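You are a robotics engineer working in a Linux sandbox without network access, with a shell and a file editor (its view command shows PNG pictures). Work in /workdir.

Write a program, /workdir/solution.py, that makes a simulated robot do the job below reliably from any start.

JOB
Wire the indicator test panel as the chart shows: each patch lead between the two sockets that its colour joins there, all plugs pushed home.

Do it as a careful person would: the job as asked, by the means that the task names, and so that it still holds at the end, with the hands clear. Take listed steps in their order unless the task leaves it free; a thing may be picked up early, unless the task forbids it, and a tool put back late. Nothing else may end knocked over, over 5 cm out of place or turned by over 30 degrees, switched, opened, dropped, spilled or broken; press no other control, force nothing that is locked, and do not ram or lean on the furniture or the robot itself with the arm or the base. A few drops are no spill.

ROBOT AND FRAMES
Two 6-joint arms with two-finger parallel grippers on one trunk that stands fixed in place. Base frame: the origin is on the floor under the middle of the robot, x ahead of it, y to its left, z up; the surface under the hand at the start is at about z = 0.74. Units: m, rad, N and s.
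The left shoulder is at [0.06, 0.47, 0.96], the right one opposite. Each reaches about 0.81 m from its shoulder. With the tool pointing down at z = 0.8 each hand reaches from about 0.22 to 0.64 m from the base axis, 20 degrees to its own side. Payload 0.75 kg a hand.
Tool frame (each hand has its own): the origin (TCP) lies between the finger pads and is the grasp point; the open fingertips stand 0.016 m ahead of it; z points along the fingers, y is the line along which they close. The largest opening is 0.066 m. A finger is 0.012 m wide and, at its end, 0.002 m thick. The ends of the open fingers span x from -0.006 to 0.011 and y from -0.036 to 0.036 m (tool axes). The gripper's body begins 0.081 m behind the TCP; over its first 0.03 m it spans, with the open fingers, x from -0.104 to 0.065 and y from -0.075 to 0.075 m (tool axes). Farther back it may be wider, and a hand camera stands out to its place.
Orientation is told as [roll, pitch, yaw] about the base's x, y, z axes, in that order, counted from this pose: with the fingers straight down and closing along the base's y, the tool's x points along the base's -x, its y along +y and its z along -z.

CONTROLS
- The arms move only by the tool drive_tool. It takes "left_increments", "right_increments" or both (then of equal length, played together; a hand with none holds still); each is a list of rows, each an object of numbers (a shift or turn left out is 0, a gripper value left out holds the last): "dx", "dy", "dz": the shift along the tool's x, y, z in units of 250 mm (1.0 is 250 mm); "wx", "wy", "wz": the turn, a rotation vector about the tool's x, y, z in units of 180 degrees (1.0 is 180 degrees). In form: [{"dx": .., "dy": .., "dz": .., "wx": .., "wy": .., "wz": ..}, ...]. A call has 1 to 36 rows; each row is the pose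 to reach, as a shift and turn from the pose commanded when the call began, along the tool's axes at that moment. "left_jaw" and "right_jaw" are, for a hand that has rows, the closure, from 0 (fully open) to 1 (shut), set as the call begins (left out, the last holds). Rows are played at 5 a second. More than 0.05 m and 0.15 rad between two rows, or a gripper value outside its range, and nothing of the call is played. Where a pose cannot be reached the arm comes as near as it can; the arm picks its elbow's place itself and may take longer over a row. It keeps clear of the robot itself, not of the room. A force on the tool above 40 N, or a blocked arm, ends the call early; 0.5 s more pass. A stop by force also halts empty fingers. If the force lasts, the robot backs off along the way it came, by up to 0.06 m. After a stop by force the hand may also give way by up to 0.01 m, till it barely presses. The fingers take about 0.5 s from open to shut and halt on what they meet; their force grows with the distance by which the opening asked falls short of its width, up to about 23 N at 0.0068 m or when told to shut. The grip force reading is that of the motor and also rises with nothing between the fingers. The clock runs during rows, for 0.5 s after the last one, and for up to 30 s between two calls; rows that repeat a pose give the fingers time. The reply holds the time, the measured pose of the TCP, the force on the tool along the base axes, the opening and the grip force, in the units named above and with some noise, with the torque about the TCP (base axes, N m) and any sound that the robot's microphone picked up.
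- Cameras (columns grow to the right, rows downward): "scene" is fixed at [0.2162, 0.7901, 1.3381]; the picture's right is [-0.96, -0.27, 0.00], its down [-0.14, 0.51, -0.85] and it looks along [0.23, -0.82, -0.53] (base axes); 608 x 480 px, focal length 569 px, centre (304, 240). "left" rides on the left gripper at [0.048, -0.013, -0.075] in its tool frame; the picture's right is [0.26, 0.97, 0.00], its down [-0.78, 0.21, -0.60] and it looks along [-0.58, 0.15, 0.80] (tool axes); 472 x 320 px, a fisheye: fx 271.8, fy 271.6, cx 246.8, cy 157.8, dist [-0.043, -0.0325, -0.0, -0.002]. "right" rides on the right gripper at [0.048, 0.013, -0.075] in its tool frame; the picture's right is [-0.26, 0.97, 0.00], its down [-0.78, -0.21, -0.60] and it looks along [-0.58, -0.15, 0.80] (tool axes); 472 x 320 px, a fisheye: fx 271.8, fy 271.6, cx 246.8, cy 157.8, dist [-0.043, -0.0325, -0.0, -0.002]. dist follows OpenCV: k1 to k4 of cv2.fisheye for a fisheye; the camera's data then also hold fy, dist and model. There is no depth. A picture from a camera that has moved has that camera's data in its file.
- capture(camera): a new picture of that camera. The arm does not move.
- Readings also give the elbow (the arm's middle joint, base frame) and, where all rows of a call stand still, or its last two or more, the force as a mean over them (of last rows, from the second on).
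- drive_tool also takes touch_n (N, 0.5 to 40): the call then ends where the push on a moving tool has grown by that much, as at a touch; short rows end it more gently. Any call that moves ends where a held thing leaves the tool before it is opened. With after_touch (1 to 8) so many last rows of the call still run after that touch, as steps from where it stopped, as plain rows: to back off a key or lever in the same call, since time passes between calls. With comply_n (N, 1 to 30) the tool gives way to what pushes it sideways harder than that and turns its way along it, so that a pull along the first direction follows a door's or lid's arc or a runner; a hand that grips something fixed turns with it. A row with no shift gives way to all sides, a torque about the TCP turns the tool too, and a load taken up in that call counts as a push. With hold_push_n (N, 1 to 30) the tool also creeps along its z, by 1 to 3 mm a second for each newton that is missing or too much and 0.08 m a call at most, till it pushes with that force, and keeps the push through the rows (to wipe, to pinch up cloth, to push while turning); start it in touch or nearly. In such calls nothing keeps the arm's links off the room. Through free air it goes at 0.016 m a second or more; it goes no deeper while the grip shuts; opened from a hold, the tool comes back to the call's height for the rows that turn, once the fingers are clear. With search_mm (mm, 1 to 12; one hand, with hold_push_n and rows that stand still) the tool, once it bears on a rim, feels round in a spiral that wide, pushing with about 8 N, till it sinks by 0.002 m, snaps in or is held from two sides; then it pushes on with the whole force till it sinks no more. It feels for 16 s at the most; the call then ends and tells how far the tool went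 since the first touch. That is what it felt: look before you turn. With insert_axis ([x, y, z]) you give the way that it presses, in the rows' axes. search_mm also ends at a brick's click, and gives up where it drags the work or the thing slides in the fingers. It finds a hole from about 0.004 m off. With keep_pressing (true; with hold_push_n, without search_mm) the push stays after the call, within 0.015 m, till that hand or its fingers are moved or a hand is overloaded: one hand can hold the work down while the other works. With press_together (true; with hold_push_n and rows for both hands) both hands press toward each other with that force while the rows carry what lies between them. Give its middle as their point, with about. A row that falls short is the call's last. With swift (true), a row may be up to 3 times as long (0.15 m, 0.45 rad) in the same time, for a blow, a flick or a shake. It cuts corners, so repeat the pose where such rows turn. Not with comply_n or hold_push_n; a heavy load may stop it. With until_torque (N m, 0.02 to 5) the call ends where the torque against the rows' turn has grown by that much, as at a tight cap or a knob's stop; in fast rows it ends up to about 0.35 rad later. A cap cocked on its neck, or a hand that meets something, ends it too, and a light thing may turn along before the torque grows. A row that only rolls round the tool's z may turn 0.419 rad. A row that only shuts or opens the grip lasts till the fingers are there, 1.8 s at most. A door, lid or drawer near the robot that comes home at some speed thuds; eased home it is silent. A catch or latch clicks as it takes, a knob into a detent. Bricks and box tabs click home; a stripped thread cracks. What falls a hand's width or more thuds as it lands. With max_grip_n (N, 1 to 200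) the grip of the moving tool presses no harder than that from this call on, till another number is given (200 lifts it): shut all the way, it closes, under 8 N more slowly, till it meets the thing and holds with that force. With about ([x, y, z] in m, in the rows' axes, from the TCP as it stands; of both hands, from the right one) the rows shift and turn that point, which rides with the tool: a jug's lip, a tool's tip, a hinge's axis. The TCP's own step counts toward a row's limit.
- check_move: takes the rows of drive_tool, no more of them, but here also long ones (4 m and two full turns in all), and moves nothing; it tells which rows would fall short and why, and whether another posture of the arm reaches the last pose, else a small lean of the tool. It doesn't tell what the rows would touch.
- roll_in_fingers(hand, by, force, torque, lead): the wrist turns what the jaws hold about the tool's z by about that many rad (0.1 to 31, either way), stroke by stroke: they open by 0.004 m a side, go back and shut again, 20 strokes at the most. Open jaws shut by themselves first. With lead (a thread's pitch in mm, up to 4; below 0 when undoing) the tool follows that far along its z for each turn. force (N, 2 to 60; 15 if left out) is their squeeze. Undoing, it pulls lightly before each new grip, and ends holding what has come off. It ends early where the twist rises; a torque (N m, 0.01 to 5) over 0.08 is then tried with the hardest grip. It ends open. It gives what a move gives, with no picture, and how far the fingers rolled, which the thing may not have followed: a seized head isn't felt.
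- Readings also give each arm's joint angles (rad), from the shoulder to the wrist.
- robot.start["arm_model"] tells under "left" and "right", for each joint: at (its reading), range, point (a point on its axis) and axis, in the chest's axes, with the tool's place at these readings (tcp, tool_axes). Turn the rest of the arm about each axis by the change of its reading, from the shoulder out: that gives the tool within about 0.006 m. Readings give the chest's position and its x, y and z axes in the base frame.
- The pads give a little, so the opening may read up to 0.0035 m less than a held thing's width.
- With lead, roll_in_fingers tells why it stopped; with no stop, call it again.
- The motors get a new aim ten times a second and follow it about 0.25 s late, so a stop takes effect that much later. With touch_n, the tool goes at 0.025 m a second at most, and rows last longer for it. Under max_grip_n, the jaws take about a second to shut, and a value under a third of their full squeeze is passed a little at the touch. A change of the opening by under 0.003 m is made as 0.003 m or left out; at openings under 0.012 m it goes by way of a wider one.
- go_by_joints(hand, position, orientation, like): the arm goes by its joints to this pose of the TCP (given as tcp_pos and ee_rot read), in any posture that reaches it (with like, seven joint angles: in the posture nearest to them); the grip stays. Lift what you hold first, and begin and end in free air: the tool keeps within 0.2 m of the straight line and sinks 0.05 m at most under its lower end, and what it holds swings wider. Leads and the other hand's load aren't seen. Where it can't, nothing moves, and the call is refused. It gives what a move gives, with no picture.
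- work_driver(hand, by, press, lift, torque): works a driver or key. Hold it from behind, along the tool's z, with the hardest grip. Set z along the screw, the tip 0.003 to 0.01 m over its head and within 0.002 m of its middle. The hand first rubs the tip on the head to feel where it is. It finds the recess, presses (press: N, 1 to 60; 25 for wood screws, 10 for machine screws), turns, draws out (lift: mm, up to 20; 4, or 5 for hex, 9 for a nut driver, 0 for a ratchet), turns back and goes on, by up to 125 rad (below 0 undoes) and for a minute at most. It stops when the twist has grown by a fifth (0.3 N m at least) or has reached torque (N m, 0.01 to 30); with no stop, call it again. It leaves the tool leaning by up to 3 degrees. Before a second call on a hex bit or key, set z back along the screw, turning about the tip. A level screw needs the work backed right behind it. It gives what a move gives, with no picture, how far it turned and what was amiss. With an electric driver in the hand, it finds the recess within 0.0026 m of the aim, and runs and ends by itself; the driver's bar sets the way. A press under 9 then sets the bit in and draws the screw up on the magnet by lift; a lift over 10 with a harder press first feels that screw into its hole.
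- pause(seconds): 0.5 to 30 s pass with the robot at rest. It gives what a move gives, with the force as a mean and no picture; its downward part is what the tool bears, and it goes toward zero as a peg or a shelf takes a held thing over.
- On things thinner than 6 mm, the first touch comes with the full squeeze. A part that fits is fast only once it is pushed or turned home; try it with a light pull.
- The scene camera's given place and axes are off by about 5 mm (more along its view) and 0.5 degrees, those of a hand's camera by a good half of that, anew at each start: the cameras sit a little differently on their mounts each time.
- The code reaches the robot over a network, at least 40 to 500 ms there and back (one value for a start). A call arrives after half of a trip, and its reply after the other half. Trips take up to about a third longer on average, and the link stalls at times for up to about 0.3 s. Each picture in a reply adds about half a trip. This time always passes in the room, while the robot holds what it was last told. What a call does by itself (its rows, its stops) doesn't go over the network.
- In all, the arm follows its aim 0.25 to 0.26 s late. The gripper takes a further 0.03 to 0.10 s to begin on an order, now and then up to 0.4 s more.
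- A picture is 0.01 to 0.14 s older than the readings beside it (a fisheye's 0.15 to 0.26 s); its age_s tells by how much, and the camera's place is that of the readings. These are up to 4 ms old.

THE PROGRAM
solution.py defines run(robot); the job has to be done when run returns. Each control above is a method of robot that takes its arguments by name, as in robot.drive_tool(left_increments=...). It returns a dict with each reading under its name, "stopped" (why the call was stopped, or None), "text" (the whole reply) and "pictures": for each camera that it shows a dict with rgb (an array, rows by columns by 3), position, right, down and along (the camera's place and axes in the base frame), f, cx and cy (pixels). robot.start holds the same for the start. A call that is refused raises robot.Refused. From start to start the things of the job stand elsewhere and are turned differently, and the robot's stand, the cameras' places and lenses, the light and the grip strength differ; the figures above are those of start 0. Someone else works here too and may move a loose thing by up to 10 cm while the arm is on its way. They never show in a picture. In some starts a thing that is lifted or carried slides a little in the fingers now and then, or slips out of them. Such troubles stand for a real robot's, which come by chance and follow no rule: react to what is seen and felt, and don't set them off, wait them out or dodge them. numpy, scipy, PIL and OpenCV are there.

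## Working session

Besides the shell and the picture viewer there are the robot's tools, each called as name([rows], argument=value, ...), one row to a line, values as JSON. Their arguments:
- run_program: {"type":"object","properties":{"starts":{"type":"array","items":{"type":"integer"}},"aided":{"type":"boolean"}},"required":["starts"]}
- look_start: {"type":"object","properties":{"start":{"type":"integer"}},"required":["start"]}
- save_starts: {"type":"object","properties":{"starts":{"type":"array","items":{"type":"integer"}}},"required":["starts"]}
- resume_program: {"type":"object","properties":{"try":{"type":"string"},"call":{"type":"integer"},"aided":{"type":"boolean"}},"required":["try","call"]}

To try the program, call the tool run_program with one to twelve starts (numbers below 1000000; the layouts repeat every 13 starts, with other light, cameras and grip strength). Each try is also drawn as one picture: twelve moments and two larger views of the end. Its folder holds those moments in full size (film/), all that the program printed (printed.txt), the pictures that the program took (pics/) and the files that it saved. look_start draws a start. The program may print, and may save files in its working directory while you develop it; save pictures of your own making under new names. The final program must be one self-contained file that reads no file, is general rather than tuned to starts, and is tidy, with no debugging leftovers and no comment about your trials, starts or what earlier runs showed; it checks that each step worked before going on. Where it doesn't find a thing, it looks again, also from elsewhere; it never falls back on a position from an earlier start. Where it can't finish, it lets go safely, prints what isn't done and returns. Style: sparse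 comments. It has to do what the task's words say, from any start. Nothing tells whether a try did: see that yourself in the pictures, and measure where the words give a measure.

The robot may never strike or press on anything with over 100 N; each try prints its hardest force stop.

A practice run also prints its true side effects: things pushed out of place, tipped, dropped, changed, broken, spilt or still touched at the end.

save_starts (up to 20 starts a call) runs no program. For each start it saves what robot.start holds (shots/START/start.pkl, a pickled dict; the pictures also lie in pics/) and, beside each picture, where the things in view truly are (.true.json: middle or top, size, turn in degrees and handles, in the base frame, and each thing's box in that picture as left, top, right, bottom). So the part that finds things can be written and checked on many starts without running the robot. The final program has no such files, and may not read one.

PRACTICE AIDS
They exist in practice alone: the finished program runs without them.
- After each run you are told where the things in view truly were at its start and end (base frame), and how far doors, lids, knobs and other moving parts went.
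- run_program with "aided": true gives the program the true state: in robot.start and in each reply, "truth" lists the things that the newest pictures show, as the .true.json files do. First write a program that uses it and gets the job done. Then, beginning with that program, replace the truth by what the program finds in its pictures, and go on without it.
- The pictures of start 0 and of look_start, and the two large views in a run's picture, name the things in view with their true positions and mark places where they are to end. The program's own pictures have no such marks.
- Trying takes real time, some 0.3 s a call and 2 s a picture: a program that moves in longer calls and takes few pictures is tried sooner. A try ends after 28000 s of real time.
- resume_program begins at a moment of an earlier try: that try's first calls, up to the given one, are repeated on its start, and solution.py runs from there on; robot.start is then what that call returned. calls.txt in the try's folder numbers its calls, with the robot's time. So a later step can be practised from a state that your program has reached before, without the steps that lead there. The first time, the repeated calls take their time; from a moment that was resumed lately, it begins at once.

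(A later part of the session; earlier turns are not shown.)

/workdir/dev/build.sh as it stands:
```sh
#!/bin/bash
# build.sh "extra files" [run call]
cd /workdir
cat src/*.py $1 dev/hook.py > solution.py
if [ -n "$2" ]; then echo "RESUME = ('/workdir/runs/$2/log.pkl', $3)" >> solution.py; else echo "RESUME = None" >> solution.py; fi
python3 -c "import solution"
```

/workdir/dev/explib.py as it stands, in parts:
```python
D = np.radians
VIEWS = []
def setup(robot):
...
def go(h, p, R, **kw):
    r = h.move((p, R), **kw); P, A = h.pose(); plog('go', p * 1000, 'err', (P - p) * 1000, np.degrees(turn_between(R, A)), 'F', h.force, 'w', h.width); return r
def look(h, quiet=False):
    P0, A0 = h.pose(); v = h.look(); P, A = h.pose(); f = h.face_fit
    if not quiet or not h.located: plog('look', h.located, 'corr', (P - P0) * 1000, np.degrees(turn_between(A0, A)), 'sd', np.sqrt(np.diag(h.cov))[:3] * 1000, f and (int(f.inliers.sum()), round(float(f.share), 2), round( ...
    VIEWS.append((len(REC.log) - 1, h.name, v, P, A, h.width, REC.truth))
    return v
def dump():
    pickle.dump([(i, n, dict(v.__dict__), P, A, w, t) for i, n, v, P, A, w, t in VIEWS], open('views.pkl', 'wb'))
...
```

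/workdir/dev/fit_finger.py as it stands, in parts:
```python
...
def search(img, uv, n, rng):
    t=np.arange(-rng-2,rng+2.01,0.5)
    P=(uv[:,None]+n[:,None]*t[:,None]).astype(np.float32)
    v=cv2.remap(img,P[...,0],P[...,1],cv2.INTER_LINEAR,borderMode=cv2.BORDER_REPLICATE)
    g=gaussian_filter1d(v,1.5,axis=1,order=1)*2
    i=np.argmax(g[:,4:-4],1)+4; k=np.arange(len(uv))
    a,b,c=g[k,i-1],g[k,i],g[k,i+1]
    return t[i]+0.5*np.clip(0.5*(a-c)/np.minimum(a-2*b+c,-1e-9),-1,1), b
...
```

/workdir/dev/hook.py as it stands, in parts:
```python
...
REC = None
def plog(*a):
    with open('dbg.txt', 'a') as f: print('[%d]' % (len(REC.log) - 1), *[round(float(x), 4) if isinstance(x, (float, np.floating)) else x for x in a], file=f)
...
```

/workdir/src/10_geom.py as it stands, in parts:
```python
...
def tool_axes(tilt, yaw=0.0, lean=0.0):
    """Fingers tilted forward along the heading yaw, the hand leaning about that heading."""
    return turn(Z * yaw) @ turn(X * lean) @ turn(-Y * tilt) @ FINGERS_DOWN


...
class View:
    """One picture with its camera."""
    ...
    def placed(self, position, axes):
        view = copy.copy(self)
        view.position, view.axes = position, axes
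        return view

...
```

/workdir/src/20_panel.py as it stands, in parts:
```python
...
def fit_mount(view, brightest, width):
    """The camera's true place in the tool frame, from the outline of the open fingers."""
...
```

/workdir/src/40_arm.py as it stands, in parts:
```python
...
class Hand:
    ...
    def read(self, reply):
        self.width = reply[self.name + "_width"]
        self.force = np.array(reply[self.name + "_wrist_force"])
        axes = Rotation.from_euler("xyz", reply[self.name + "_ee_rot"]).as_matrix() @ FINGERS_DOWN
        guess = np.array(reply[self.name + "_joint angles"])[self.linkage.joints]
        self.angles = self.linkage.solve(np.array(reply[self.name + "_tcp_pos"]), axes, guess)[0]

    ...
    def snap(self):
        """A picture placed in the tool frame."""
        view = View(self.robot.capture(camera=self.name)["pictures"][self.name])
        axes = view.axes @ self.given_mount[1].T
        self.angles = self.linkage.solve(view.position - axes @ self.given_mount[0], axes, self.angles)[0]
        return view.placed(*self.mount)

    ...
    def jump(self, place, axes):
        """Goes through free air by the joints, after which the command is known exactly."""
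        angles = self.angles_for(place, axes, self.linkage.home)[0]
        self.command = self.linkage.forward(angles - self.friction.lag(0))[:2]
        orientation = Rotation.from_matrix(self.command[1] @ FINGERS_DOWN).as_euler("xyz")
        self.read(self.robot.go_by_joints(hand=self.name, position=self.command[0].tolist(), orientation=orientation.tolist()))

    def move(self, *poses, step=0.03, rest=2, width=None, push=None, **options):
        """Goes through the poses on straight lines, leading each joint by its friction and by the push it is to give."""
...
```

```bash
cd /workdir && R=runs/009_start1; cat > dev/ins.py <<'EOF'
import re,sys
L=open(sys.argv[1]+'/dbg.txt').read().replace('array(','').split('\n'); F=''; D=''
lo=int(sys.argv[2]); hi=int(sys.argv[3]) if len(sys.argv)>3 else 1e9
for l in L:
    m=re.match(r'\[(\d+)\] +(.*)',l)
    if not m or not lo<=int(m[1])<=hi: continue
    t=m[2]
    if t.startswith('go'): F=re.search(r'F (\[.*?\])',t)[1]+' '+t.split()[-1]
    elif t.startswith('F '): D=re.sub(r'(\.\d)\d+',r'\1',t)
    elif t.startswith('held'):
        print(m[1],D.ljust(46),F,'| tip',re.search(r'tip (\[.*?\])',t)[1],re.search(r'pitch (\[.*?\])',t)[1],re.search(r' x (\[.*?\])',t)[1],t.split('true')[1]); D=''
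    elif 'stops so far' not in t and not t.startswith(('table','look','{')): print(m[1],t[:150])
EOF
python3 dev/ins.py $R 71
```

```text
80 grip 0.0114 [-9.4  0.5 12.6] [-1.  -0.   0.3]
83                                                [ 6.3 -2.2 -5.5] 0.0114 | tip [-36.9 251.6  50.8] [0.1 0.8] [-0.5 -0.  -0.1]  ([-64., 251.,  50.]), 90.0, 90)
85                                                [-10.8   3.4   0.6] 0.0114 | tip [-17.8 250.8  40.8] [-0.   0.2] [-0.5 -0.  -0.2]  ([-45., 251.,  40.]), 90.0, 89)
87                                                [-10.6   3.    1.9] 0.0114 | tip [-10.6 251.3  40.8] [-0.1  0.1] [-0.5 -0.1 -0.1]  ([-38., 251.,  40.]), 90.0, 89)
89                                                [-11.1   3.3   2.1] 0.0114 | tip [ -5.4 251.8  41. ] [-0.   0.1] [-0.4 -0.1 -0.2]  ([-33., 252.,  40.]), 90.0, 89)
91                                                [-11.5   3.9   0.7] 0.0114 | tip [ -1.6 251.5  40.9] [-0.   0.1] [-0.5 -0.1 -0.2]  ([-29., 252.,  40.]), 90.0, 89)
93 F 0.0 depth -0.6 off [-0.5  0.1] trim 0.0      [-11.3   3.4   1.5] 0.0114 | tip [ -0.2 251.3  41.3] [-0.   0.1] [-0.1  0.   0. ]  ([-27., 251.,  41.]), 90.0, 89)
95 F 0.0 depth 0.3 off [-0.4 -0.1] trim -0.0      [-13.1   4.    3.3] 0.0114 | tip [  0.5 251.1  41.2] [-0.1  0.2] [-0.  -0.1  0. ]  ([-27., 251.,  40.]), 90.0, 89)
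97 F 2.5 depth 2.3 off [-0.5  0.4] trim 0.0       [-11.    2.5   1.2] 0.0114 | tip [  2.7 251.3  41.2] [-0.1 -0.1] [ 0.  -0.  -0.1]  ([-24., 252.,  41.]), 90.0, 89)
99 F 2.5 depth 4.1 off [-0.   0.3] trim -0.2      [-15.7   5.2   2.3] 0.0114 | tip [  4.4 251.2  41.3] [-0.1 -0.1] [ 0.  -0.   0.1]  ([-23., 251.,  41.]), 90.0, 89)
101 F 2.5 depth 4.6 off [-0.4  0.3] trim -0.4      [-16.8   4.6   2.9] 0.0114 | tip [  5.1 251.   41.2] [-0.2 -0.3] [-0.  -0.1  0. ]  ([-22., 251.,  41.]), 90.0, 89)
103 F 5.0 depth 5.8 off [-0.6  0.5] trim -0.6      [-15.    3.9   2.1] 0.0114 | tip [  6.1 251.   41.6] [-0.3  0.3] [-0.  -0.1  0.2]  ([-21., 251.,  41.]), 90.0, 89)
105 F 7.5 depth 7.6 off [-0.6  0.2] trim -1.0      [-16.5   3.5   0.4] 0.0114 | tip [  8.2 251.2  41.5] [-0.2  0.5] [-0.   0.   0.1]  ([-19., 252.,  40.]), 90.0, 89)
107 F 7.5 depth 9.3 off [-0.3  0. ] trim -1.2      [-19.7   5.6   2.3] 0.0114 | tip [  9.7 251.1  40.6] [-0.2 -0.7] [-0.   0.  -0.1]  ([-18., 252.,  40.]), 90.0, 89)
109 F 7.5 depth 9.9 off [-0.6 -0.1] trim -1.2      [-22.    5.8   3.7] 0.0114 | tip [ 10.6 251.2  41.2] [-0.3  0.3] [ 0.1  0.  -0.1]  ([-17., 252.,  40.]), 90.0, 89)
111 F 10.0 depth 11.0 off [-0.6  0.3] trim -1.1    [-25.1   6.    2.3] 0.0114 | tip [ 11.1 251.3  41.3] [-0.1 -0.1] [-0.  0.  0.]  ([-16., 252.,  40.]), 90.0, 89)
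113 F 12.5 depth 12.5 off [-0.4  0.2] trim -1.3    [-19.3   3.    2.3] 0.0114 | tip [ 12.9 251.3  41.4] [-0.  0.] [-0.   0.   0.1]  ([-14., 252.,  40.]), 90.0, 89)
115 F 12.5 depth 13.1 off [-0.5  0.2] trim -1.5    [-26.3   5.5   2.4] 0.0114 | tip [ 13.1 251.3  41.3] [-0.2 -0.2] [-0.1  0.   0.1]  ([-14., 252.,  40.]), 90.0, 89)
117 F 15.0 depth 15.0 off [-0.3  0.2] trim -1.6    [-31.3   6.9   1.8] 0.0114 | tip [ 15.2 251.   44.4] [-0.6  4.5] [ 0.  -0.   1.1]  ([-12., 252.,  40.]), 90.0, 89)
119 F 15.0 depth 15.5 off [-0.2 -0.2] trim -1.7    [-34.1   7.8   3.1] 0.0114 | tip [ 15.3 251.   44.8] [-0.5  5.9] [-0.1 -0.   1.1]  ([-12., 251.,  40.]), 90.0, 90)
121 F 17.5 depth 15.9 off [-0.6 -0.2] trim -1.6    [-27.9   5.3   1.9] 0.0114 | tip [ 15.3 250.9  45. ] [-0.6  6.1] [-0.5 -0.   1.1]  ([-12., 251.,  40.]), 90.0, 90)
123 F 20.0 depth 16.1 off [-0.5 -0.3] trim -1.4    [-36.3   7.2  -0.9] 0.0114 | tip [ 15.6 251.   44.4] [-0.5  5.1] [-0.6 -0.   0.9]  ([-12., 251.,  40.]), 90.0, 90)
125 F 22.5 depth 16.2 off [-0.4 -0.3] trim -1.2    [-30.6   3.8   3.5] 0.0114 | tip [ 15.6 251.1  44.3] [-0.3  5.2] [-0.6  0.1  0.8]  ([-12., 251.,  40.]), 90.0, 90)
126 STOPPED stopped in row 3 (left hand): the force on the tool passed its limit at 40 N (the readings are from after the stop); the commanded pose is now
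127 F 25.0 depth 15.9 off [0.1 0.1] trim -1.0      [-4.1  0.8  6.2] 0.0114 | tip [ 15.5 251.2  44.4] [-0.2  5.2] [-0.6  0.   0.8]  ([-12., 251.,  40.]), 90.0, 90)
129                                                [-13.6   4.6   6.6] 0.0114 | tip [ 15.5 251.2  44.3] [-0.1  4.8] [-0.6 -0.   0.8]  ([-12., 251.,  40.]), 90.0, 90)
131                                                [-13.6   4.6   6.6] 0.0114 | tip [ 15.5 251.6  39.3] [ 0.5 -1. ] [-0.1 -0.1  0.9]  ([-12., 251.,  40.]), 90.0, 90)
133 ([-12., 251.,  40.]), 90.0, 90)
143 grip 0.0114 [-13.8  -0.7  15.2] [-0.9 -0.   0.3]
146                                                [-10.1   5.2   1.4] 0.0114 | tip [-37.2 183.2  49.4] [-0.8  1.1] [-0.7 -0.1 -0.6]  ([-64., 183.,  49.]), 89.0, 91)
148                                                [-9.8  5.8  1.6] 0.0114 | tip [-17.3 184.5  40.4] [ 0.2 -0.1] [-0.7 -0.1 -0.6]  ([-44., 184.,  40.]), 90.0, 89)
150                                                [-10.2   5.6   2.3] 0.0114 | tip [-11.  184.7  39.9] [ 0.2 -0.6] [-0.7 -0.1 -0.5]  ([-38., 185.,  40.]), 90.0, 89)
152                                                [-10.8   5.6   1.7] 0.0114 | tip [ -6.1 185.9  40.2] [ 0.6 -0.7] [-0.6 -0.  -0.6]  ([-33., 186.,  40.]), 90.0, 89)
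154                                                [-10.4   5.1   2.2] 0.0114 | tip [ -2.8 184.6  39. ] [ 0.6 -1.1] [-0.6 -0.1 -0.5]  ([-30., 184.,  39.]), 90.0, 89)
156 F 0.0 depth -2.2 off [ 0.  -0.6] trim 0.0      [-9.1  5.2  2.2] 0.0114 | tip [ -2.  184.6  40.1] [ 0.2 -0.5] [-0.1 -0.1  0. ]  ([-29., 185.,  40.]), 90.0, 89)
158 F 2.5 depth -0.4 off [-0.9  1.1] trim 0.4      [-11.9   6.1   1.5] 0.0114 | tip [ -0.1 183.7  41.5] [ 0.3 -0.1] [-0.1 -0.  -0. ]  ([-27., 184.,  41.]), 90.0, 89)
160 F 2.5 depth 1.3 off [-1.8  0.5] trim -0.3      [-10.4   4.3   1.7] 0.0114 | tip [  1.8 183.2  41.3] [0.1 0.2] [-0.1 -0.1  0. ]  ([-25., 183.,  40.]), 90.0, 89)
162 F 2.5 depth 3.2 off [-1.5  0.5] trim -0.7      [-13.8   5.8   4. ] 0.0114 | tip [  3.4 183.3  41. ] [ 0.2 -0.1] [-0.1 -0.1  0. ]  ([-24., 183.,  40.]), 90.0, 89)
164 F 2.5 depth 4.2 off [-1.5  0.7] trim -1.1      [-14.5   6.8   3.8] 0.0114 | tip [  4.6 182.9  40.8] [ 0.1 -0.3] [-0.1 -0.1 -0. ]  ([-22., 183.,  40.]), 91.0, 89)
166 F 5.0 depth 5.5 off [-2.   0.4] trim -1.5      [-13.6   4.9   2.4] 0.0114 | tip [  5.7 183.4  41.2] [0.4 0.3] [-0.  0.  0.]  ([-21., 183.,  40.]), 91.0, 89)
168 F 5.0 depth 7.2 off [-1.6  0.4] trim -1.8      [-14.7   5.3   2.9] 0.0114 | tip [  7.3 183.6  40.8] [ 0.7 -0.5] [-0.1  0.  -0. ]  ([-20., 183.,  40.]), 91.0, 89)
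170 F 5.0 depth 8.7 off [-1.8  0.5] trim -2.1      [-18.5   6.7   3.2] 0.0114 | tip [  8.9 183.4  41.5] [0.6 0.4] [-0.   0.   0.1]  ([-18., 183.,  40.]), 91.0, 89)
172 F 5.0 depth 9.4 off [-2.2 -0. ] trim -2.4      [-20.9   7.2   5.2] 0.0114 | tip [  9.7 183.2  41.3] [0.8 0.5] [-0.1 -0.   0.1]  ([-17., 183.,  40.]), 91.0, 90)
174 F 7.5 depth 9.9 off [-2.1  0.2] trim -2.4      [-19.3   6.7   4.5] 0.0114 | tip [ 10.1 183.2  41.3] [0.8 0.4] [-0.1 -0.1  0.2]  ([-17., 183.,  40.]), 91.0, 90)
176 F 10.0 depth 10.4 off [-1.9  0.2] trim -2.6    [-17.    4.3   4.8] 0.0114 | tip [ 10.7 183.1  41.4] [0.7 0.4] [-0.1 -0.1  0.2]  ([-16., 183.,  40.]), 91.0, 90)
178 F 12.5 depth 11.1 off [-1.8  0. ] trim -2.7    [-22.3   6.    3. ] 0.0114 | tip [ 10.9 182.9  40.6] [ 0.3 -0.2] [-0.2 -0.1 -0.1]  ([-16., 183.,  40.]), 91.0, 90)
180 F 15.0 depth 11.6 off [-1.7  0.3] trim -2.7    [-25.    8.    0.4] 0.0114 | tip [ 11.7 183.3  41.5] [0.7 0.4] [0.  0.  0.3]  ([-15., 183.,  40.]), 91.0, 90)
182 F 17.5 depth 13.3 off [-2.2  0.6] trim -2.9    [-22.6   6.2   0.8] 0.0114 | tip [ 13.3 182.9  46.2] [0.1 7.3] [-0.  -0.1  1.2]  ([-13., 183.,  40.]), 91.0, 90)
184 F 17.5 depth 13.7 off [-2.   0.2] trim -3.3    [-26.    8.3   1.1] 0.0114 | tip [ 13.9 183.   45.6] [0.2 6.5] [-0.1 -0.   0.9]  ([-13., 183.,  40.]), 91.0, 90)
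186 F 20.0 depth 14.7 off [-1.8  0.4] trim -3.5    [-31.1   8.1   2.4] 0.0114 | tip [ 14.9 183.1  44.5] [0.2 4.8] [-0.2 -0.   0.7]  ([-12., 183.,  40.]), 91.0, 90)
188 F 22.5 depth 15.9 off [-1.4  0.7] trim -3.8    [-32.6   9.    1.1] 0.0114 | tip [ 15.2 183.2  44.5] [-0.2  5.3] [-0.9  0.1  0.2]  ([-12., 183.,  40.]), 90.0, 90)
190 F 22.5 depth 16.8 off [-1.8  0.8] trim -4.2    [-33.3  10.8   3.2] 0.0114 | tip [ 15.5 183.1  44.5] [-0.3  5.9] [-1.9  0.1 -0.2]  ([-12., 183.,  40.]), 90.0, 90)
192 F 25.0 depth 18.2 off [-1.9  0.9] trim -4.8    [-37.6  10.3   0.4] 0.0116 | tip [ 18.2 183.5  40.5] [-0.1 -1.1] [-0.5  0.4 -0.4]  ([-12., 183.,  40.]), 90.0, 90)
194 F 25.0 depth 20.4 off [-1.8  1. ] trim -5.4    [-37.4  10.8   0.7] 0.0117 | tip [ 19.8 183.8  39.4] [ 1.3 -1.1] [-1.4 -0.2 -1.7]  ([-12., 183.,  40.]), 90.0, 90)
196                                                [-12.3   7.5   2.4] 0.0116 | tip [ 20.  183.7  39.3] [ 1.3 -1.3] [-1.5 -0.3 -1.8]  ([-12., 183.,  40.]), 90.0, 90)
198                                                [-12.3   7.5   2.4] 0.0116 | tip [ 21.5 183.3  39.7] [ 0.1 -2.3] [-1.1  0.9 -1.1]  ([-12., 183.,  40.]), 90.0, 90)
200 ([-12., 183.,  40.]), 90.0, 90)
```

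```bash
cd /workdir && cat > dev/e7.py <<'EOF'
def run(robot):
  try:
    hands, org = setup(robot)
    v = View(REC.log[-1][2]['pictures']['scene']); VIEWS.append((3, 'scene', v.placed(v.position - org, v.axes), org, None, 0, REC.truth))
    for h in hands:
        vs = []
        for y, t in ((0.32, 10), (0.2, -12)):
            h.move((np.array([-0.22, y * h.side - org[1], 0.2]), tool_axes(D(t))), rest=0); vs.append(h.snap())
        mp, sh = fit_mount(vs[0], np.max([v.rgb.mean(2) for v in vs], 0), h.width); plog('mount', (mp - h.mount[0]) * 1000, sh)
        h.mount = (mp, h.mount[1])
        for x, y, z, t in ((-0.22, 0.15, 0.17, 15), (-0.19, 0.08, 0.17, -8), (-0.19, 0.19, 0.17, -8), (-0.19, 0.30, 0.17, -8), (-0.17, 0.14, 0.24, 45), (-0.15, 0.14, 0.27, 70)):
            go(h, np.array([x, y * h.side - org[1], z]), tool_axes(D(t)), rest=1); look(h)
        h.jump(np.array([0.30, 0.36 * h.side, 1.0]) - org, tool_axes(D(15)))
  finally:
    dump()
EOF
dev/build.sh "dev/explib.py dev/e7.py"
```

```text
(no output)
```

run_program(starts=[13,14,15,16,17,18,19,20,21,22,23,24], aided=true)

```text
start 13: the program ran to its end; ended at 44 s after 37 calls; force stops 0; side effects: none; picture: runs/010_start13/film.png
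truly, at the start (base frame, m): red patch lead middle [0.305, 0.163, 0.742]; red banana plug middle [0.459, 0.145, 0.746], turned 83.0 degrees; red banana plug middle [0.39, 0.081, 0.746], turned 70.0 degrees; yellow patch lead middle [0.342, -0.025, 0.742]; yellow banana plug middle [0.471, -0.062, 0.746], turned 62.0 degrees; yellow banana plug middle [0.449, -0.108, 0.746], turned 61.0 degrees; black patch lead middle [0.277, 0.287, 0.742]; black banana plug middle [0.411, 0.298, 0.746], turned 84.0 degrees; black banana plug middle [0.406, 0.247, 0.746], turned 84.0 degrees; green patch lead middle [0.313, 0.061, 0.744]; green banana plug middle [0.463, 0.04, 0.746], turned 77.0 degrees; green banana plug middle [0.411, 0.007, 0.747], turned 84.0 degrees
truly, at the end (base frame, m): red patch lead middle [0.305, 0.163, 0.742]; red banana plug middle [0.459, 0.145, 0.746], turned 83.0 degrees; red banana plug middle [0.39, 0.081, 0.746], turned 70.0 degrees; yellow patch lead middle [0.342, -0.025, 0.742]; yellow banana plug middle [0.471, -0.062, 0.746], turned 62.0 degrees; yellow banana plug middle [0.449, -0.108, 0.746], turned 61.0 degrees; black patch lead middle [0.277, 0.287, 0.742]; green patch lead middle [0.313, 0.061, 0.744]; green banana plug middle [0.463, 0.04, 0.746], turned 77.0 degrees; green banana plug middle [0.411, 0.007, 0.747], turned 84.0 degrees

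start 14: the program ran to its end; ended at 43 s after 37 calls; force stops 0; side effects: none; picture: runs/010_start14/film.png
truly, at the start (base frame, m): red patch lead middle [0.313, 0.061, 0.742]; red banana plug middle [0.438, 0.111, 0.746], turned 101.0 degrees; red banana plug middle [0.447, 0.06, 0.746], turned 101.0 degrees; yellow patch lead middle [0.296, -0.15, 0.743]; yellow banana plug middle [0.41, -0.08, 0.746], turned 109.0 degrees; yellow banana plug middle [0.429, -0.128, 0.746], turned 111.0 degrees; black patch lead middle [0.372, 0.348, 0.742]; black banana plug middle [0.5, 0.305, 0.746], turned 60.0 degrees; black banana plug middle [0.474, 0.26, 0.746], turned 60.0 degrees; green patch lead middle [0.362, -0.095, 0.742]; green banana plug middle [0.479, -0.028, 0.746], turned 109.0 degrees; green banana plug middle [0.496, -0.077, 0.746], turned 109.0 degrees
truly, at the end (base frame, m): red patch lead middle [0.313, 0.061, 0.742]; red banana plug middle [0.438, 0.111, 0.746], turned 101.0 degrees; red banana plug middle [0.447, 0.06, 0.746], turned 101.0 degrees; yellow patch lead middle [0.296, -0.15, 0.743]; yellow banana plug middle [0.41, -0.08, 0.746], turned 109.0 degrees; yellow banana plug middle [0.429, -0.128, 0.746], turned 111.0 degrees; black patch lead middle [0.372, 0.348, 0.742]; black banana plug middle [0.5, 0.305, 0.746], turned 60.0 degrees; black banana plug middle [0.474, 0.26, 0.746], turned 60.0 degrees; green patch lead middle [0.362, -0.095, 0.742]; green banana plug middle [0.479, -0.028, 0.746], turned 109.0 degrees; green banana plug middle [0.496, -0.077, 0.746], turned 109.0 degrees

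start 15: the program ran to its end; ended at 52 s after 37 calls; force stops 0; side effects: none; picture: runs/010_start15/film.png
truly, at the start (base frame, m): red patch lead middle [0.292, 0.134, 0.742]; red banana plug middle [0.42, 0.177, 0.746], turned 97.0 degrees; red banana plug middle [0.426, 0.125, 0.746], turned 96.0 degrees; yellow patch lead middle [0.371, -0.143, 0.742]; yellow banana plug middle [0.504, -0.122, 0.746], turned 88.0 degrees; yellow banana plug middle [0.502, -0.174, 0.746], turned 88.0 degrees; black patch lead middle [0.344, 0.342, 0.742]; black banana plug middle [0.477, 0.363, 0.746], turned 88.0 degrees; black banana plug middle [0.475, 0.311, 0.746], turned 88.0 degrees; green patch lead middle [0.354, 0.073, 0.744]; green banana plug middle [0.486, 0.045, 0.746], turned 68.0 degrees; green banana plug middle [0.466, -0.003, 0.746], turned 67.0 degrees
truly, at the end (base frame, m): red patch lead middle [0.292, 0.134, 0.742]; red banana plug middle [0.42, 0.177, 0.746], turned 97.0 degrees; red banana plug middle [0.426, 0.125, 0.746], turned 96.0 degrees; yellow patch lead middle [0.371, -0.143, 0.742]; yellow banana plug middle [0.504, -0.122, 0.746], turned 88.0 degrees; yellow banana plug middle [0.502, -0.174, 0.746], turned 88.0 degrees; black patch lead middle [0.344, 0.342, 0.742]; black banana plug middle [0.477, 0.363, 0.746], turned 88.0 degrees; black banana plug middle [0.475, 0.311, 0.746], turned 88.0 degrees; green patch lead middle [0.354, 0.073, 0.744]; green banana plug middle [0.486, 0.045, 0.746], turned 68.0 degrees; green banana plug middle [0.466, -0.003, 0.746], turned 67.0 degrees

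start 16: the program ran to its end; ended at 42 s after 37 calls; force stops 0; side effects: none; picture: runs/010_start16/film.png
truly, at the start (base frame, m): red patch lead middle [0.306, 0.088, 0.742]; red banana plug middle [0.44, 0.1, 0.746], turned 84.0 degrees; red banana plug middle [0.435, 0.048, 0.746], turned 84.0 degrees; yellow patch lead middle [0.327, -0.151, 0.742]; yellow banana plug middle [0.461, -0.146, 0.746], turned 81.0 degrees; yellow banana plug middle [0.453, -0.197, 0.746], turned 81.0 degrees; black patch lead middle [0.343, 0.247, 0.742]; black banana plug middle [0.473, 0.285, 0.746], turned 95.0 degrees; black banana plug middle [0.477, 0.233, 0.746], turned 95.0 degrees; green patch lead middle [0.372, -0.047, 0.742]; green banana plug middle [0.506, -0.037, 0.746], turned 83.0 degrees; green banana plug middle [0.5, -0.089, 0.746], turned 83.0 degrees
truly, at the end (base frame, m): red patch lead middle [0.306, 0.088, 0.742]; red banana plug middle [0.44, 0.1, 0.746], turned 84.0 degrees; red banana plug middle [0.435, 0.048, 0.746], turned 84.0 degrees; yellow patch lead middle [0.327, -0.151, 0.742]; yellow banana plug middle [0.461, -0.146, 0.746], turned 81.0 degrees; yellow banana plug middle [0.453, -0.197, 0.746], turned 81.0 degrees; black patch lead middle [0.343, 0.247, 0.742]; black banana plug middle [0.473, 0.285, 0.746], turned 95.0 degrees; black banana plug middle [0.477, 0.233, 0.746], turned 95.0 degrees; green patch lead middle [0.372, -0.047, 0.742]; green banana plug middle [0.506, -0.037, 0.746], turned 83.0 degrees; green banana plug middle [0.5, -0.089, 0.746], turned 83.0 degrees

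start 17: the program ran to its end; ended at 49 s after 37 calls; force stops 0; side effects: none; picture: runs/010_start17/film.png
truly, at the start (base frame, m): red patch lead middle [0.317, 0.243, 0.742]; red banana plug middle [0.448, 0.212, 0.746], turned 64.0 degrees; red banana plug middle [0.427, 0.165, 0.746], turned 64.0 degrees; yellow patch lead middle [0.314, -0.017, 0.742]; yellow banana plug middle [0.448, -0.032, 0.746], turned 72.0 degrees; yellow banana plug middle [0.432, -0.082, 0.746], turned 72.0 degrees; black patch lead middle [0.309, 0.346, 0.742]; black banana plug middle [0.45, 0.336, 0.746], turned 83.0 degrees; black banana plug middle [0.423, 0.291, 0.746], turned 76.0 degrees; green patch lead middle [0.312, 0.095, 0.742]; green banana plug middle [0.447, 0.091, 0.746], turned 78.0 degrees; green banana plug middle [0.436, 0.041, 0.746], turned 78.0 degrees
truly, at the end (base frame, m): red patch lead middle [0.317, 0.243, 0.742]; red banana plug middle [0.448, 0.212, 0.746], turned 64.0 degrees; red banana plug middle [0.427, 0.165, 0.746], turned 64.0 degrees; yellow patch lead middle [0.314, -0.017, 0.742]; yellow banana plug middle [0.448, -0.032, 0.746], turned 72.0 degrees; yellow banana plug middle [0.432, -0.082, 0.746], turned 72.0 degrees; black patch lead middle [0.309, 0.346, 0.742]; black banana plug middle [0.45, 0.336, 0.746], turned 83.0 degrees; black banana plug middle [0.423, 0.291, 0.746], turned 76.0 degrees; green patch lead middle [0.312, 0.095, 0.742]; green banana plug middle [0.447, 0.091, 0.746], turned 78.0 degrees; green banana plug middle [0.436, 0.041, 0.746], turned 78.0 degrees

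start 18: the program ran to its end; ended at 57 s after 37 calls; force stops 0; side effects: none; picture: runs/010_start18/film.png
truly, at the start (base frame, m): red patch lead middle [0.357, -0.034, 0.742]; red banana plug middle [0.485, 0.008, 0.746], turned 97.0 degrees; red banana plug middle [0.491, -0.044, 0.746], turned 97.0 degrees; yellow patch lead middle [0.367, -0.324, 0.742]; yellow banana plug middle [0.482, -0.253, 0.746], turned 110.0 degrees; yellow banana plug middle [0.5, -0.302, 0.746], turned 110.0 degrees; black patch lead middle [0.368, 0.125, 0.742]; black banana plug middle [0.501, 0.151, 0.746], turned 90.0 degrees; black banana plug middle [0.501, 0.099, 0.746], turned 90.0 degrees; green patch lead middle [0.348, -0.142, 0.742]; green banana plug middle [0.483, -0.146, 0.746], turned 77.0 degrees; green banana plug middle [0.471, -0.196, 0.746], turned 77.0 degrees
truly, at the end (base frame, m): red patch lead middle [0.357, -0.034, 0.742]; red banana plug middle [0.485, 0.008, 0.746], turned 97.0 degrees; red banana plug middle [0.491, -0.044, 0.746], turned 97.0 degrees; yellow patch lead middle [0.367, -0.324, 0.742]; yellow banana plug middle [0.482, -0.253, 0.746], turned 110.0 degrees; yellow banana plug middle [0.5, -0.302, 0.746], turned 110.0 degrees; black patch lead middle [0.368, 0.125, 0.742]; black banana plug middle [0.501, 0.151, 0.746], turned 90.0 degrees; black banana plug middle [0.501, 0.099, 0.746], turned 90.0 degrees; green patch lead middle [0.348, -0.142, 0.742]; green banana plug middle [0.483, -0.146, 0.746], turned 77.0 degrees; green banana plug middle [0.471, -0.196, 0.746], turned 77.0 degrees

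start 19: the program ran to its end; ended at 42 s after 37 calls; force stops 0; side effects: none; picture: runs/010_start19/film.png
truly, at the start (base frame, m): red patch lead middle [0.342, 0.098, 0.743]; red banana plug middle [0.467, 0.158, 0.746], turned 104.0 degrees; red banana plug middle [0.472, 0.105, 0.746], turned 106.0 degrees; yellow patch lead middle [0.298, -0.153, 0.742]; yellow banana plug middle [0.419, -0.093, 0.746], turned 105.0 degrees; yellow banana plug middle [0.432, -0.143, 0.746], turned 105.0 degrees; black patch lead middle [0.343, 0.327, 0.742]; black banana plug middle [0.477, 0.31, 0.746], turned 72.0 degrees; black banana plug middle [0.461, 0.261, 0.746], turned 72.0 degrees; green patch lead middle [0.354, 0.014, 0.743]; green banana plug middle [0.485, 0.026, 0.746], turned 84.0 degrees; green banana plug middle [0.486, -0.026, 0.746], turned 84.0 degrees
truly, at the end (base frame, m): red patch lead middle [0.342, 0.098, 0.743]; red banana plug middle [0.467, 0.158, 0.746], turned 104.0 degrees; red banana plug middle [0.472, 0.105, 0.746], turned 106.0 degrees; yellow patch lead middle [0.298, -0.153, 0.742]; yellow banana plug middle [0.419, -0.093, 0.746], turned 105.0 degrees; yellow banana plug middle [0.432, -0.143, 0.746], turned 105.0 degrees; black patch lead middle [0.343, 0.327, 0.742]; black banana plug middle [0.477, 0.31, 0.746], turned 72.0 degrees; black banana plug middle [0.461, 0.261, 0.746], turned 72.0 degrees; green patch lead middle [0.354, 0.014, 0.743]; green banana plug middle [0.485, 0.026, 0.746], turned 84.0 degrees; green banana plug middle [0.486, -0.026, 0.746], turned 84.0 degrees

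start 20: the program ran to its end; ended at 43 s after 37 calls; force stops 0; side effects: none; picture: runs/010_start20/film.png
truly, at the start (base frame, m): red patch lead middle [0.341, 0.058, 0.744]; red banana plug middle [0.427, 0.161, 0.747], turned 127.0 degrees; red banana plug middle [0.467, 0.112, 0.747], turned 121.0 degrees; yellow patch lead middle [0.292, -0.174, 0.742]; yellow banana plug middle [0.421, -0.135, 0.746], turned 96.0 degrees; yellow banana plug middle [0.426, -0.187, 0.746], turned 96.0 degrees; black patch lead middle [0.295, 0.246, 0.742]; black banana plug middle [0.423, 0.287, 0.746], turned 97.0 degrees; black banana plug middle [0.429, 0.236, 0.746], turned 97.0 degrees; green patch lead middle [0.355, 0.094, 0.743]; green banana plug middle [0.484, 0.052, 0.746], turned 61.0 degrees; green banana plug middle [0.458, 0.006, 0.747], turned 61.0 degrees
truly, at the end (base frame, m): red patch lead middle [0.341, 0.058, 0.744]; red banana plug middle [0.427, 0.161, 0.747], turned 127.0 degrees; red banana plug middle [0.467, 0.112, 0.747], turned 121.0 degrees; yellow patch lead middle [0.292, -0.174, 0.742]; yellow banana plug middle [0.421, -0.135, 0.746], turned 96.0 degrees; yellow banana plug middle [0.426, -0.187, 0.746], turned 96.0 degrees; black patch lead middle [0.295, 0.246, 0.742]; black banana plug middle [0.423, 0.287, 0.746], turned 97.0 degrees; black banana plug middle [0.429, 0.236, 0.746], turned 97.0 degrees; green patch lead middle [0.355, 0.094, 0.743]; green banana plug middle [0.484, 0.052, 0.746], turned 61.0 degrees; green banana plug middle [0.458, 0.006, 0.747], turned 61.0 degrees

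start 21: the program ran to its end; ended at 44 s after 37 calls; force stops 0; side effects: none; picture: runs/010_start21/film.png
truly, at the start (base frame, m): red patch lead middle [0.296, 0.143, 0.743]; red banana plug middle [0.432, 0.145, 0.746], turned 83.0 degrees; red banana plug middle [0.42, 0.104, 0.746], turned 85.0 degrees; yellow patch lead middle [0.347, -0.15, 0.742]; yellow banana plug middle [0.479, -0.179, 0.746], turned 67.0 degrees; yellow banana plug middle [0.458, -0.226, 0.746], turned 67.0 degrees; black patch lead middle [0.286, 0.201, 0.744]; black banana plug middle [0.412, 0.247, 0.746], turned 100.0 degrees; black banana plug middle [0.421, 0.198, 0.746], turned 95.0 degrees; green patch lead middle [0.336, 0.06, 0.743]; green banana plug middle [0.465, 0.021, 0.746], turned 61.0 degrees; green banana plug middle [0.441, -0.026, 0.746], turned 62.0 degrees
truly, at the end (base frame, m): red patch lead middle [0.296, 0.143, 0.743]; red banana plug middle [0.432, 0.145, 0.746], turned 83.0 degrees; red banana plug middle [0.42, 0.104, 0.746], turned 85.0 degrees; yellow patch lead middle [0.347, -0.15, 0.742]; yellow banana plug middle [0.479, -0.179, 0.746], turned 67.0 degrees; yellow banana plug middle [0.458, -0.226, 0.746], turned 67.0 degrees; black patch lead middle [0.286, 0.201, 0.744]; black banana plug middle [0.412, 0.247, 0.746], turned 100.0 degrees; black banana plug middle [0.421, 0.198, 0.746], turned 95.0 degrees; green patch lead middle [0.336, 0.06, 0.743]; green banana plug middle [0.465, 0.021, 0.746], turned 61.0 degrees; green banana plug middle [0.441, -0.026, 0.746], turned 62.0 degrees

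start 22: the program ran to its end; ended at 43 s after 37 calls; force stops 0; side effects: none; picture: runs/010_start22/film.png
truly, at the start (base frame, m): red patch lead middle [0.273, -0.026, 0.743]; red banana plug middle [0.412, 0.028, 0.746], turned 108.0 degrees; red banana plug middle [0.393, -0.039, 0.746], turned 100.0 degrees; yellow patch lead middle [0.302, -0.225, 0.742]; yellow banana plug middle [0.427, -0.274, 0.746], turned 57.0 degrees; yellow banana plug middle [0.399, -0.318, 0.746], turned 57.0 degrees; black patch lead middle [0.276, 0.108, 0.742]; black banana plug middle [0.403, 0.154, 0.746], turned 99.0 degrees; black banana plug middle [0.411, 0.102, 0.746], turned 99.0 degrees; green patch lead middle [0.315, -0.115, 0.742]; green banana plug middle [0.449, -0.134, 0.746], turned 71.0 degrees; green banana plug middle [0.432, -0.183, 0.746], turned 71.0 degrees
truly, at the end (base frame, m): red patch lead middle [0.273, -0.026, 0.743]; red banana plug middle [0.412, 0.028, 0.746], turned 108.0 degrees; red banana plug middle [0.393, -0.039, 0.746], turned 100.0 degrees; yellow patch lead middle [0.302, -0.225, 0.742]; yellow banana plug middle [0.427, -0.274, 0.746], turned 57.0 degrees; yellow banana plug middle [0.399, -0.318, 0.746], turned 57.0 degrees; black patch lead middle [0.276, 0.108, 0.742]; black banana plug middle [0.403, 0.154, 0.746], turned 99.0 degrees; black banana plug middle [0.411, 0.102, 0.746], turned 99.0 degrees; green patch lead middle [0.315, -0.115, 0.742]; green banana plug middle [0.449, -0.134, 0.746], turned 71.0 degrees; green banana plug middle [0.432, -0.183, 0.746], turned 71.0 degrees

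start 23: the program ran to its end; ended at 54 s after 37 calls; force stops 0; side effects: none; picture: runs/010_start23/film.png
truly, at the start (base frame, m): red patch lead middle [0.331, 0.047, 0.745]; red banana plug middle [0.446, 0.132, 0.746], turned 117.0 degrees; red banana plug middle [0.451, 0.082, 0.747], turned 122.0 degrees; yellow patch lead middle [0.297, -0.076, 0.742]; yellow banana plug middle [0.428, -0.106, 0.746], turned 66.0 degrees; yellow banana plug middle [0.407, -0.154, 0.746], turned 66.0 degrees; black patch lead middle [0.282, 0.299, 0.742]; black banana plug middle [0.412, 0.264, 0.746], turned 64.0 degrees; black banana plug middle [0.39, 0.217, 0.746], turned 64.0 degrees; green patch lead middle [0.37, 0.05, 0.742]; green banana plug middle [0.497, 0.011, 0.746], turned 64.0 degrees; green banana plug middle [0.475, -0.036, 0.746], turned 62.0 degrees
truly, at the end (base frame, m): red patch lead middle [0.331, 0.047, 0.745]; red banana plug middle [0.446, 0.132, 0.746], turned 117.0 degrees; red banana plug middle [0.451, 0.082, 0.747], turned 122.0 degrees; yellow patch lead middle [0.297, -0.076, 0.742]; yellow banana plug middle [0.428, -0.106, 0.746], turned 66.0 degrees; yellow banana plug middle [0.407, -0.154, 0.746], turned 66.0 degrees; green patch lead middle [0.37, 0.05, 0.742]; green banana plug middle [0.497, 0.011, 0.746], turned 64.0 degrees; green banana plug middle [0.475, -0.036, 0.746], turned 62.0 degrees

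start 24: the program ran to its end; ended at 43 s after 37 calls; force stops 0; side effects: none; picture: runs/010_start24/film.png
truly, at the start (base frame, m): red patch lead middle [0.339, 0.097, 0.742]; red banana plug middle [0.464, 0.145, 0.746], turned 100.0 degrees; red banana plug middle [0.473, 0.094, 0.746], turned 100.0 degrees; yellow patch lead middle [0.307, -0.196, 0.742]; yellow banana plug middle [0.414, -0.113, 0.746], turned 116.0 degrees; yellow banana plug middle [0.437, -0.16, 0.746], turned 116.0 degrees; black patch lead middle [0.32, 0.237, 0.742]; black banana plug middle [0.451, 0.267, 0.746], turned 92.0 degrees; black banana plug middle [0.453, 0.215, 0.746], turned 92.0 degrees; green patch lead middle [0.319, 0.006, 0.742]; green banana plug middle [0.445, 0.052, 0.746], turned 99.0 degrees; green banana plug middle [0.454, 0.001, 0.746], turned 99.0 degrees
truly, at the end (base frame, m): red patch lead middle [0.339, 0.097, 0.742]; red banana plug middle [0.464, 0.145, 0.746], turned 100.0 degrees; red banana plug middle [0.473, 0.094, 0.746], turned 100.0 degrees; yellow patch lead middle [0.307, -0.196, 0.742]; yellow banana plug middle [0.414, -0.113, 0.746], turned 116.0 degrees; yellow banana plug middle [0.437, -0.16, 0.746], turned 116.0 degrees; black patch lead middle [0.32, 0.237, 0.742]; black banana plug middle [0.451, 0.267, 0.746], turned 92.0 degrees; black banana plug middle [0.453, 0.215, 0.746], turned 92.0 degrees; green patch lead middle [0.319, 0.006, 0.742]; green banana plug middle [0.445, 0.052, 0.746], turned 99.0 degrees; green banana plug middle [0.454, 0.001, 0.746], turned 99.0 degrees
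```

```bash
cd /workdir; for R in runs/010_*; do echo $R $(grep -E "origin|mount" $R/dbg.txt | cut -d' ' -f2- | tr -s ' ') $(grep -c "look True" $R/dbg.txt) $(grep -E "look False|REFUSED|STOP|Error" $R/dbg.txt | cut -c1-16); done
```

```text
runs/010_start13 origin [549.5 112.1 740. ] [-0. -0. 0.2] mount [-0.7 -0.5 1. ] 1.0 mount [-0.9 -1.2 1.9] 1.0 9 [19] look False [32] look False [36] look False
runs/010_start14 origin [559.7 57.3 740. ] [0.1 0.4 0.3] mount [-1.9 3.9 5.3] 0.9706 mount [-5.3 -2.8 1.5] 0.7941 10 [19] look False [36] look False
runs/010_start15 origin [549.9 109.9 740. ] [-0.1 -0. 0.2] mount [-1.6 -1. 0.4] 1.0 mount [ 4.1 -0.2 -5. ] 1.0 9 [19] look False [32] look False [36] look False
runs/010_start16 origin [561. 51.8 740. ] [ 0.1 0.2 -0.3] mount [ 3.9 1.9 -1.1] 1.0 mount [-8.2 -2.6 4.1] 1.0 10 [19] look False [36] look False
runs/010_start17 origin [548.9 113.5 740. ] [ 0.1 0.1 -0.6] mount [-5.6 -0.6 3.3] 0.9853 mount [-3.1 -2.8 1.2] 1.0 9 [19] look False [32] look False [36] look False
runs/010_start18 origin [558.9 -37.5 740. ] [ 0.1 0.3 -0.2] mount [-1. 2.2 5. ] 1.0 mount [-3.3 1.2 3.2] 1.0 10 [19] look False [36] look False
runs/010_start19 origin [550.6 53.1 740. ] [-0. 0. 0.1] mount [0.9 0.5 0.5] 0.9853 mount [ 0. -1.3 -2.3] 1.0 10 [19] look False [36] look False
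runs/010_start20 origin [551.2 51.8 740. ] [0.1 0.1 0. ] mount [-2. -0.2 1.4] 1.0 mount [-3.1 2.2 -0.3] 1.0 10 [19] look False [36] look False
runs/010_start21 origin [550.7 50.2 740. ] [ 0.1 0. -0. ] mount [ 4.4 -0.1 -2.9] 1.0 mount [-3.9 2.7 2.6] 0.9706 10 [19] look False [36] look False
runs/010_start22 origin [504.3 -50.2 740. ] [-0.1 0.3 -0.1] mount [-2.4 1.5 1.1] 1.0 mount [ 1.4 -1.2 -4.1] 1.0 10 [19] look False [36] look False
runs/010_start23 origin [541.9 62.3 740. ] [-0. -0. -0.4] mount [-3.6 1.9 -2.1] 1.0 mount [ 0. 1.7 -2.1] 1.0 9 [19] look False [32] look False [36] look False
runs/010_start24 origin [550.5 62.1 740. ] [-0.1 0.1 0.5] mount [-2.2 -0.7 1.1] 1.0 mount [ 0.8 -2.8 -2.8] 1.0 10 [19] look False [36] look False
```

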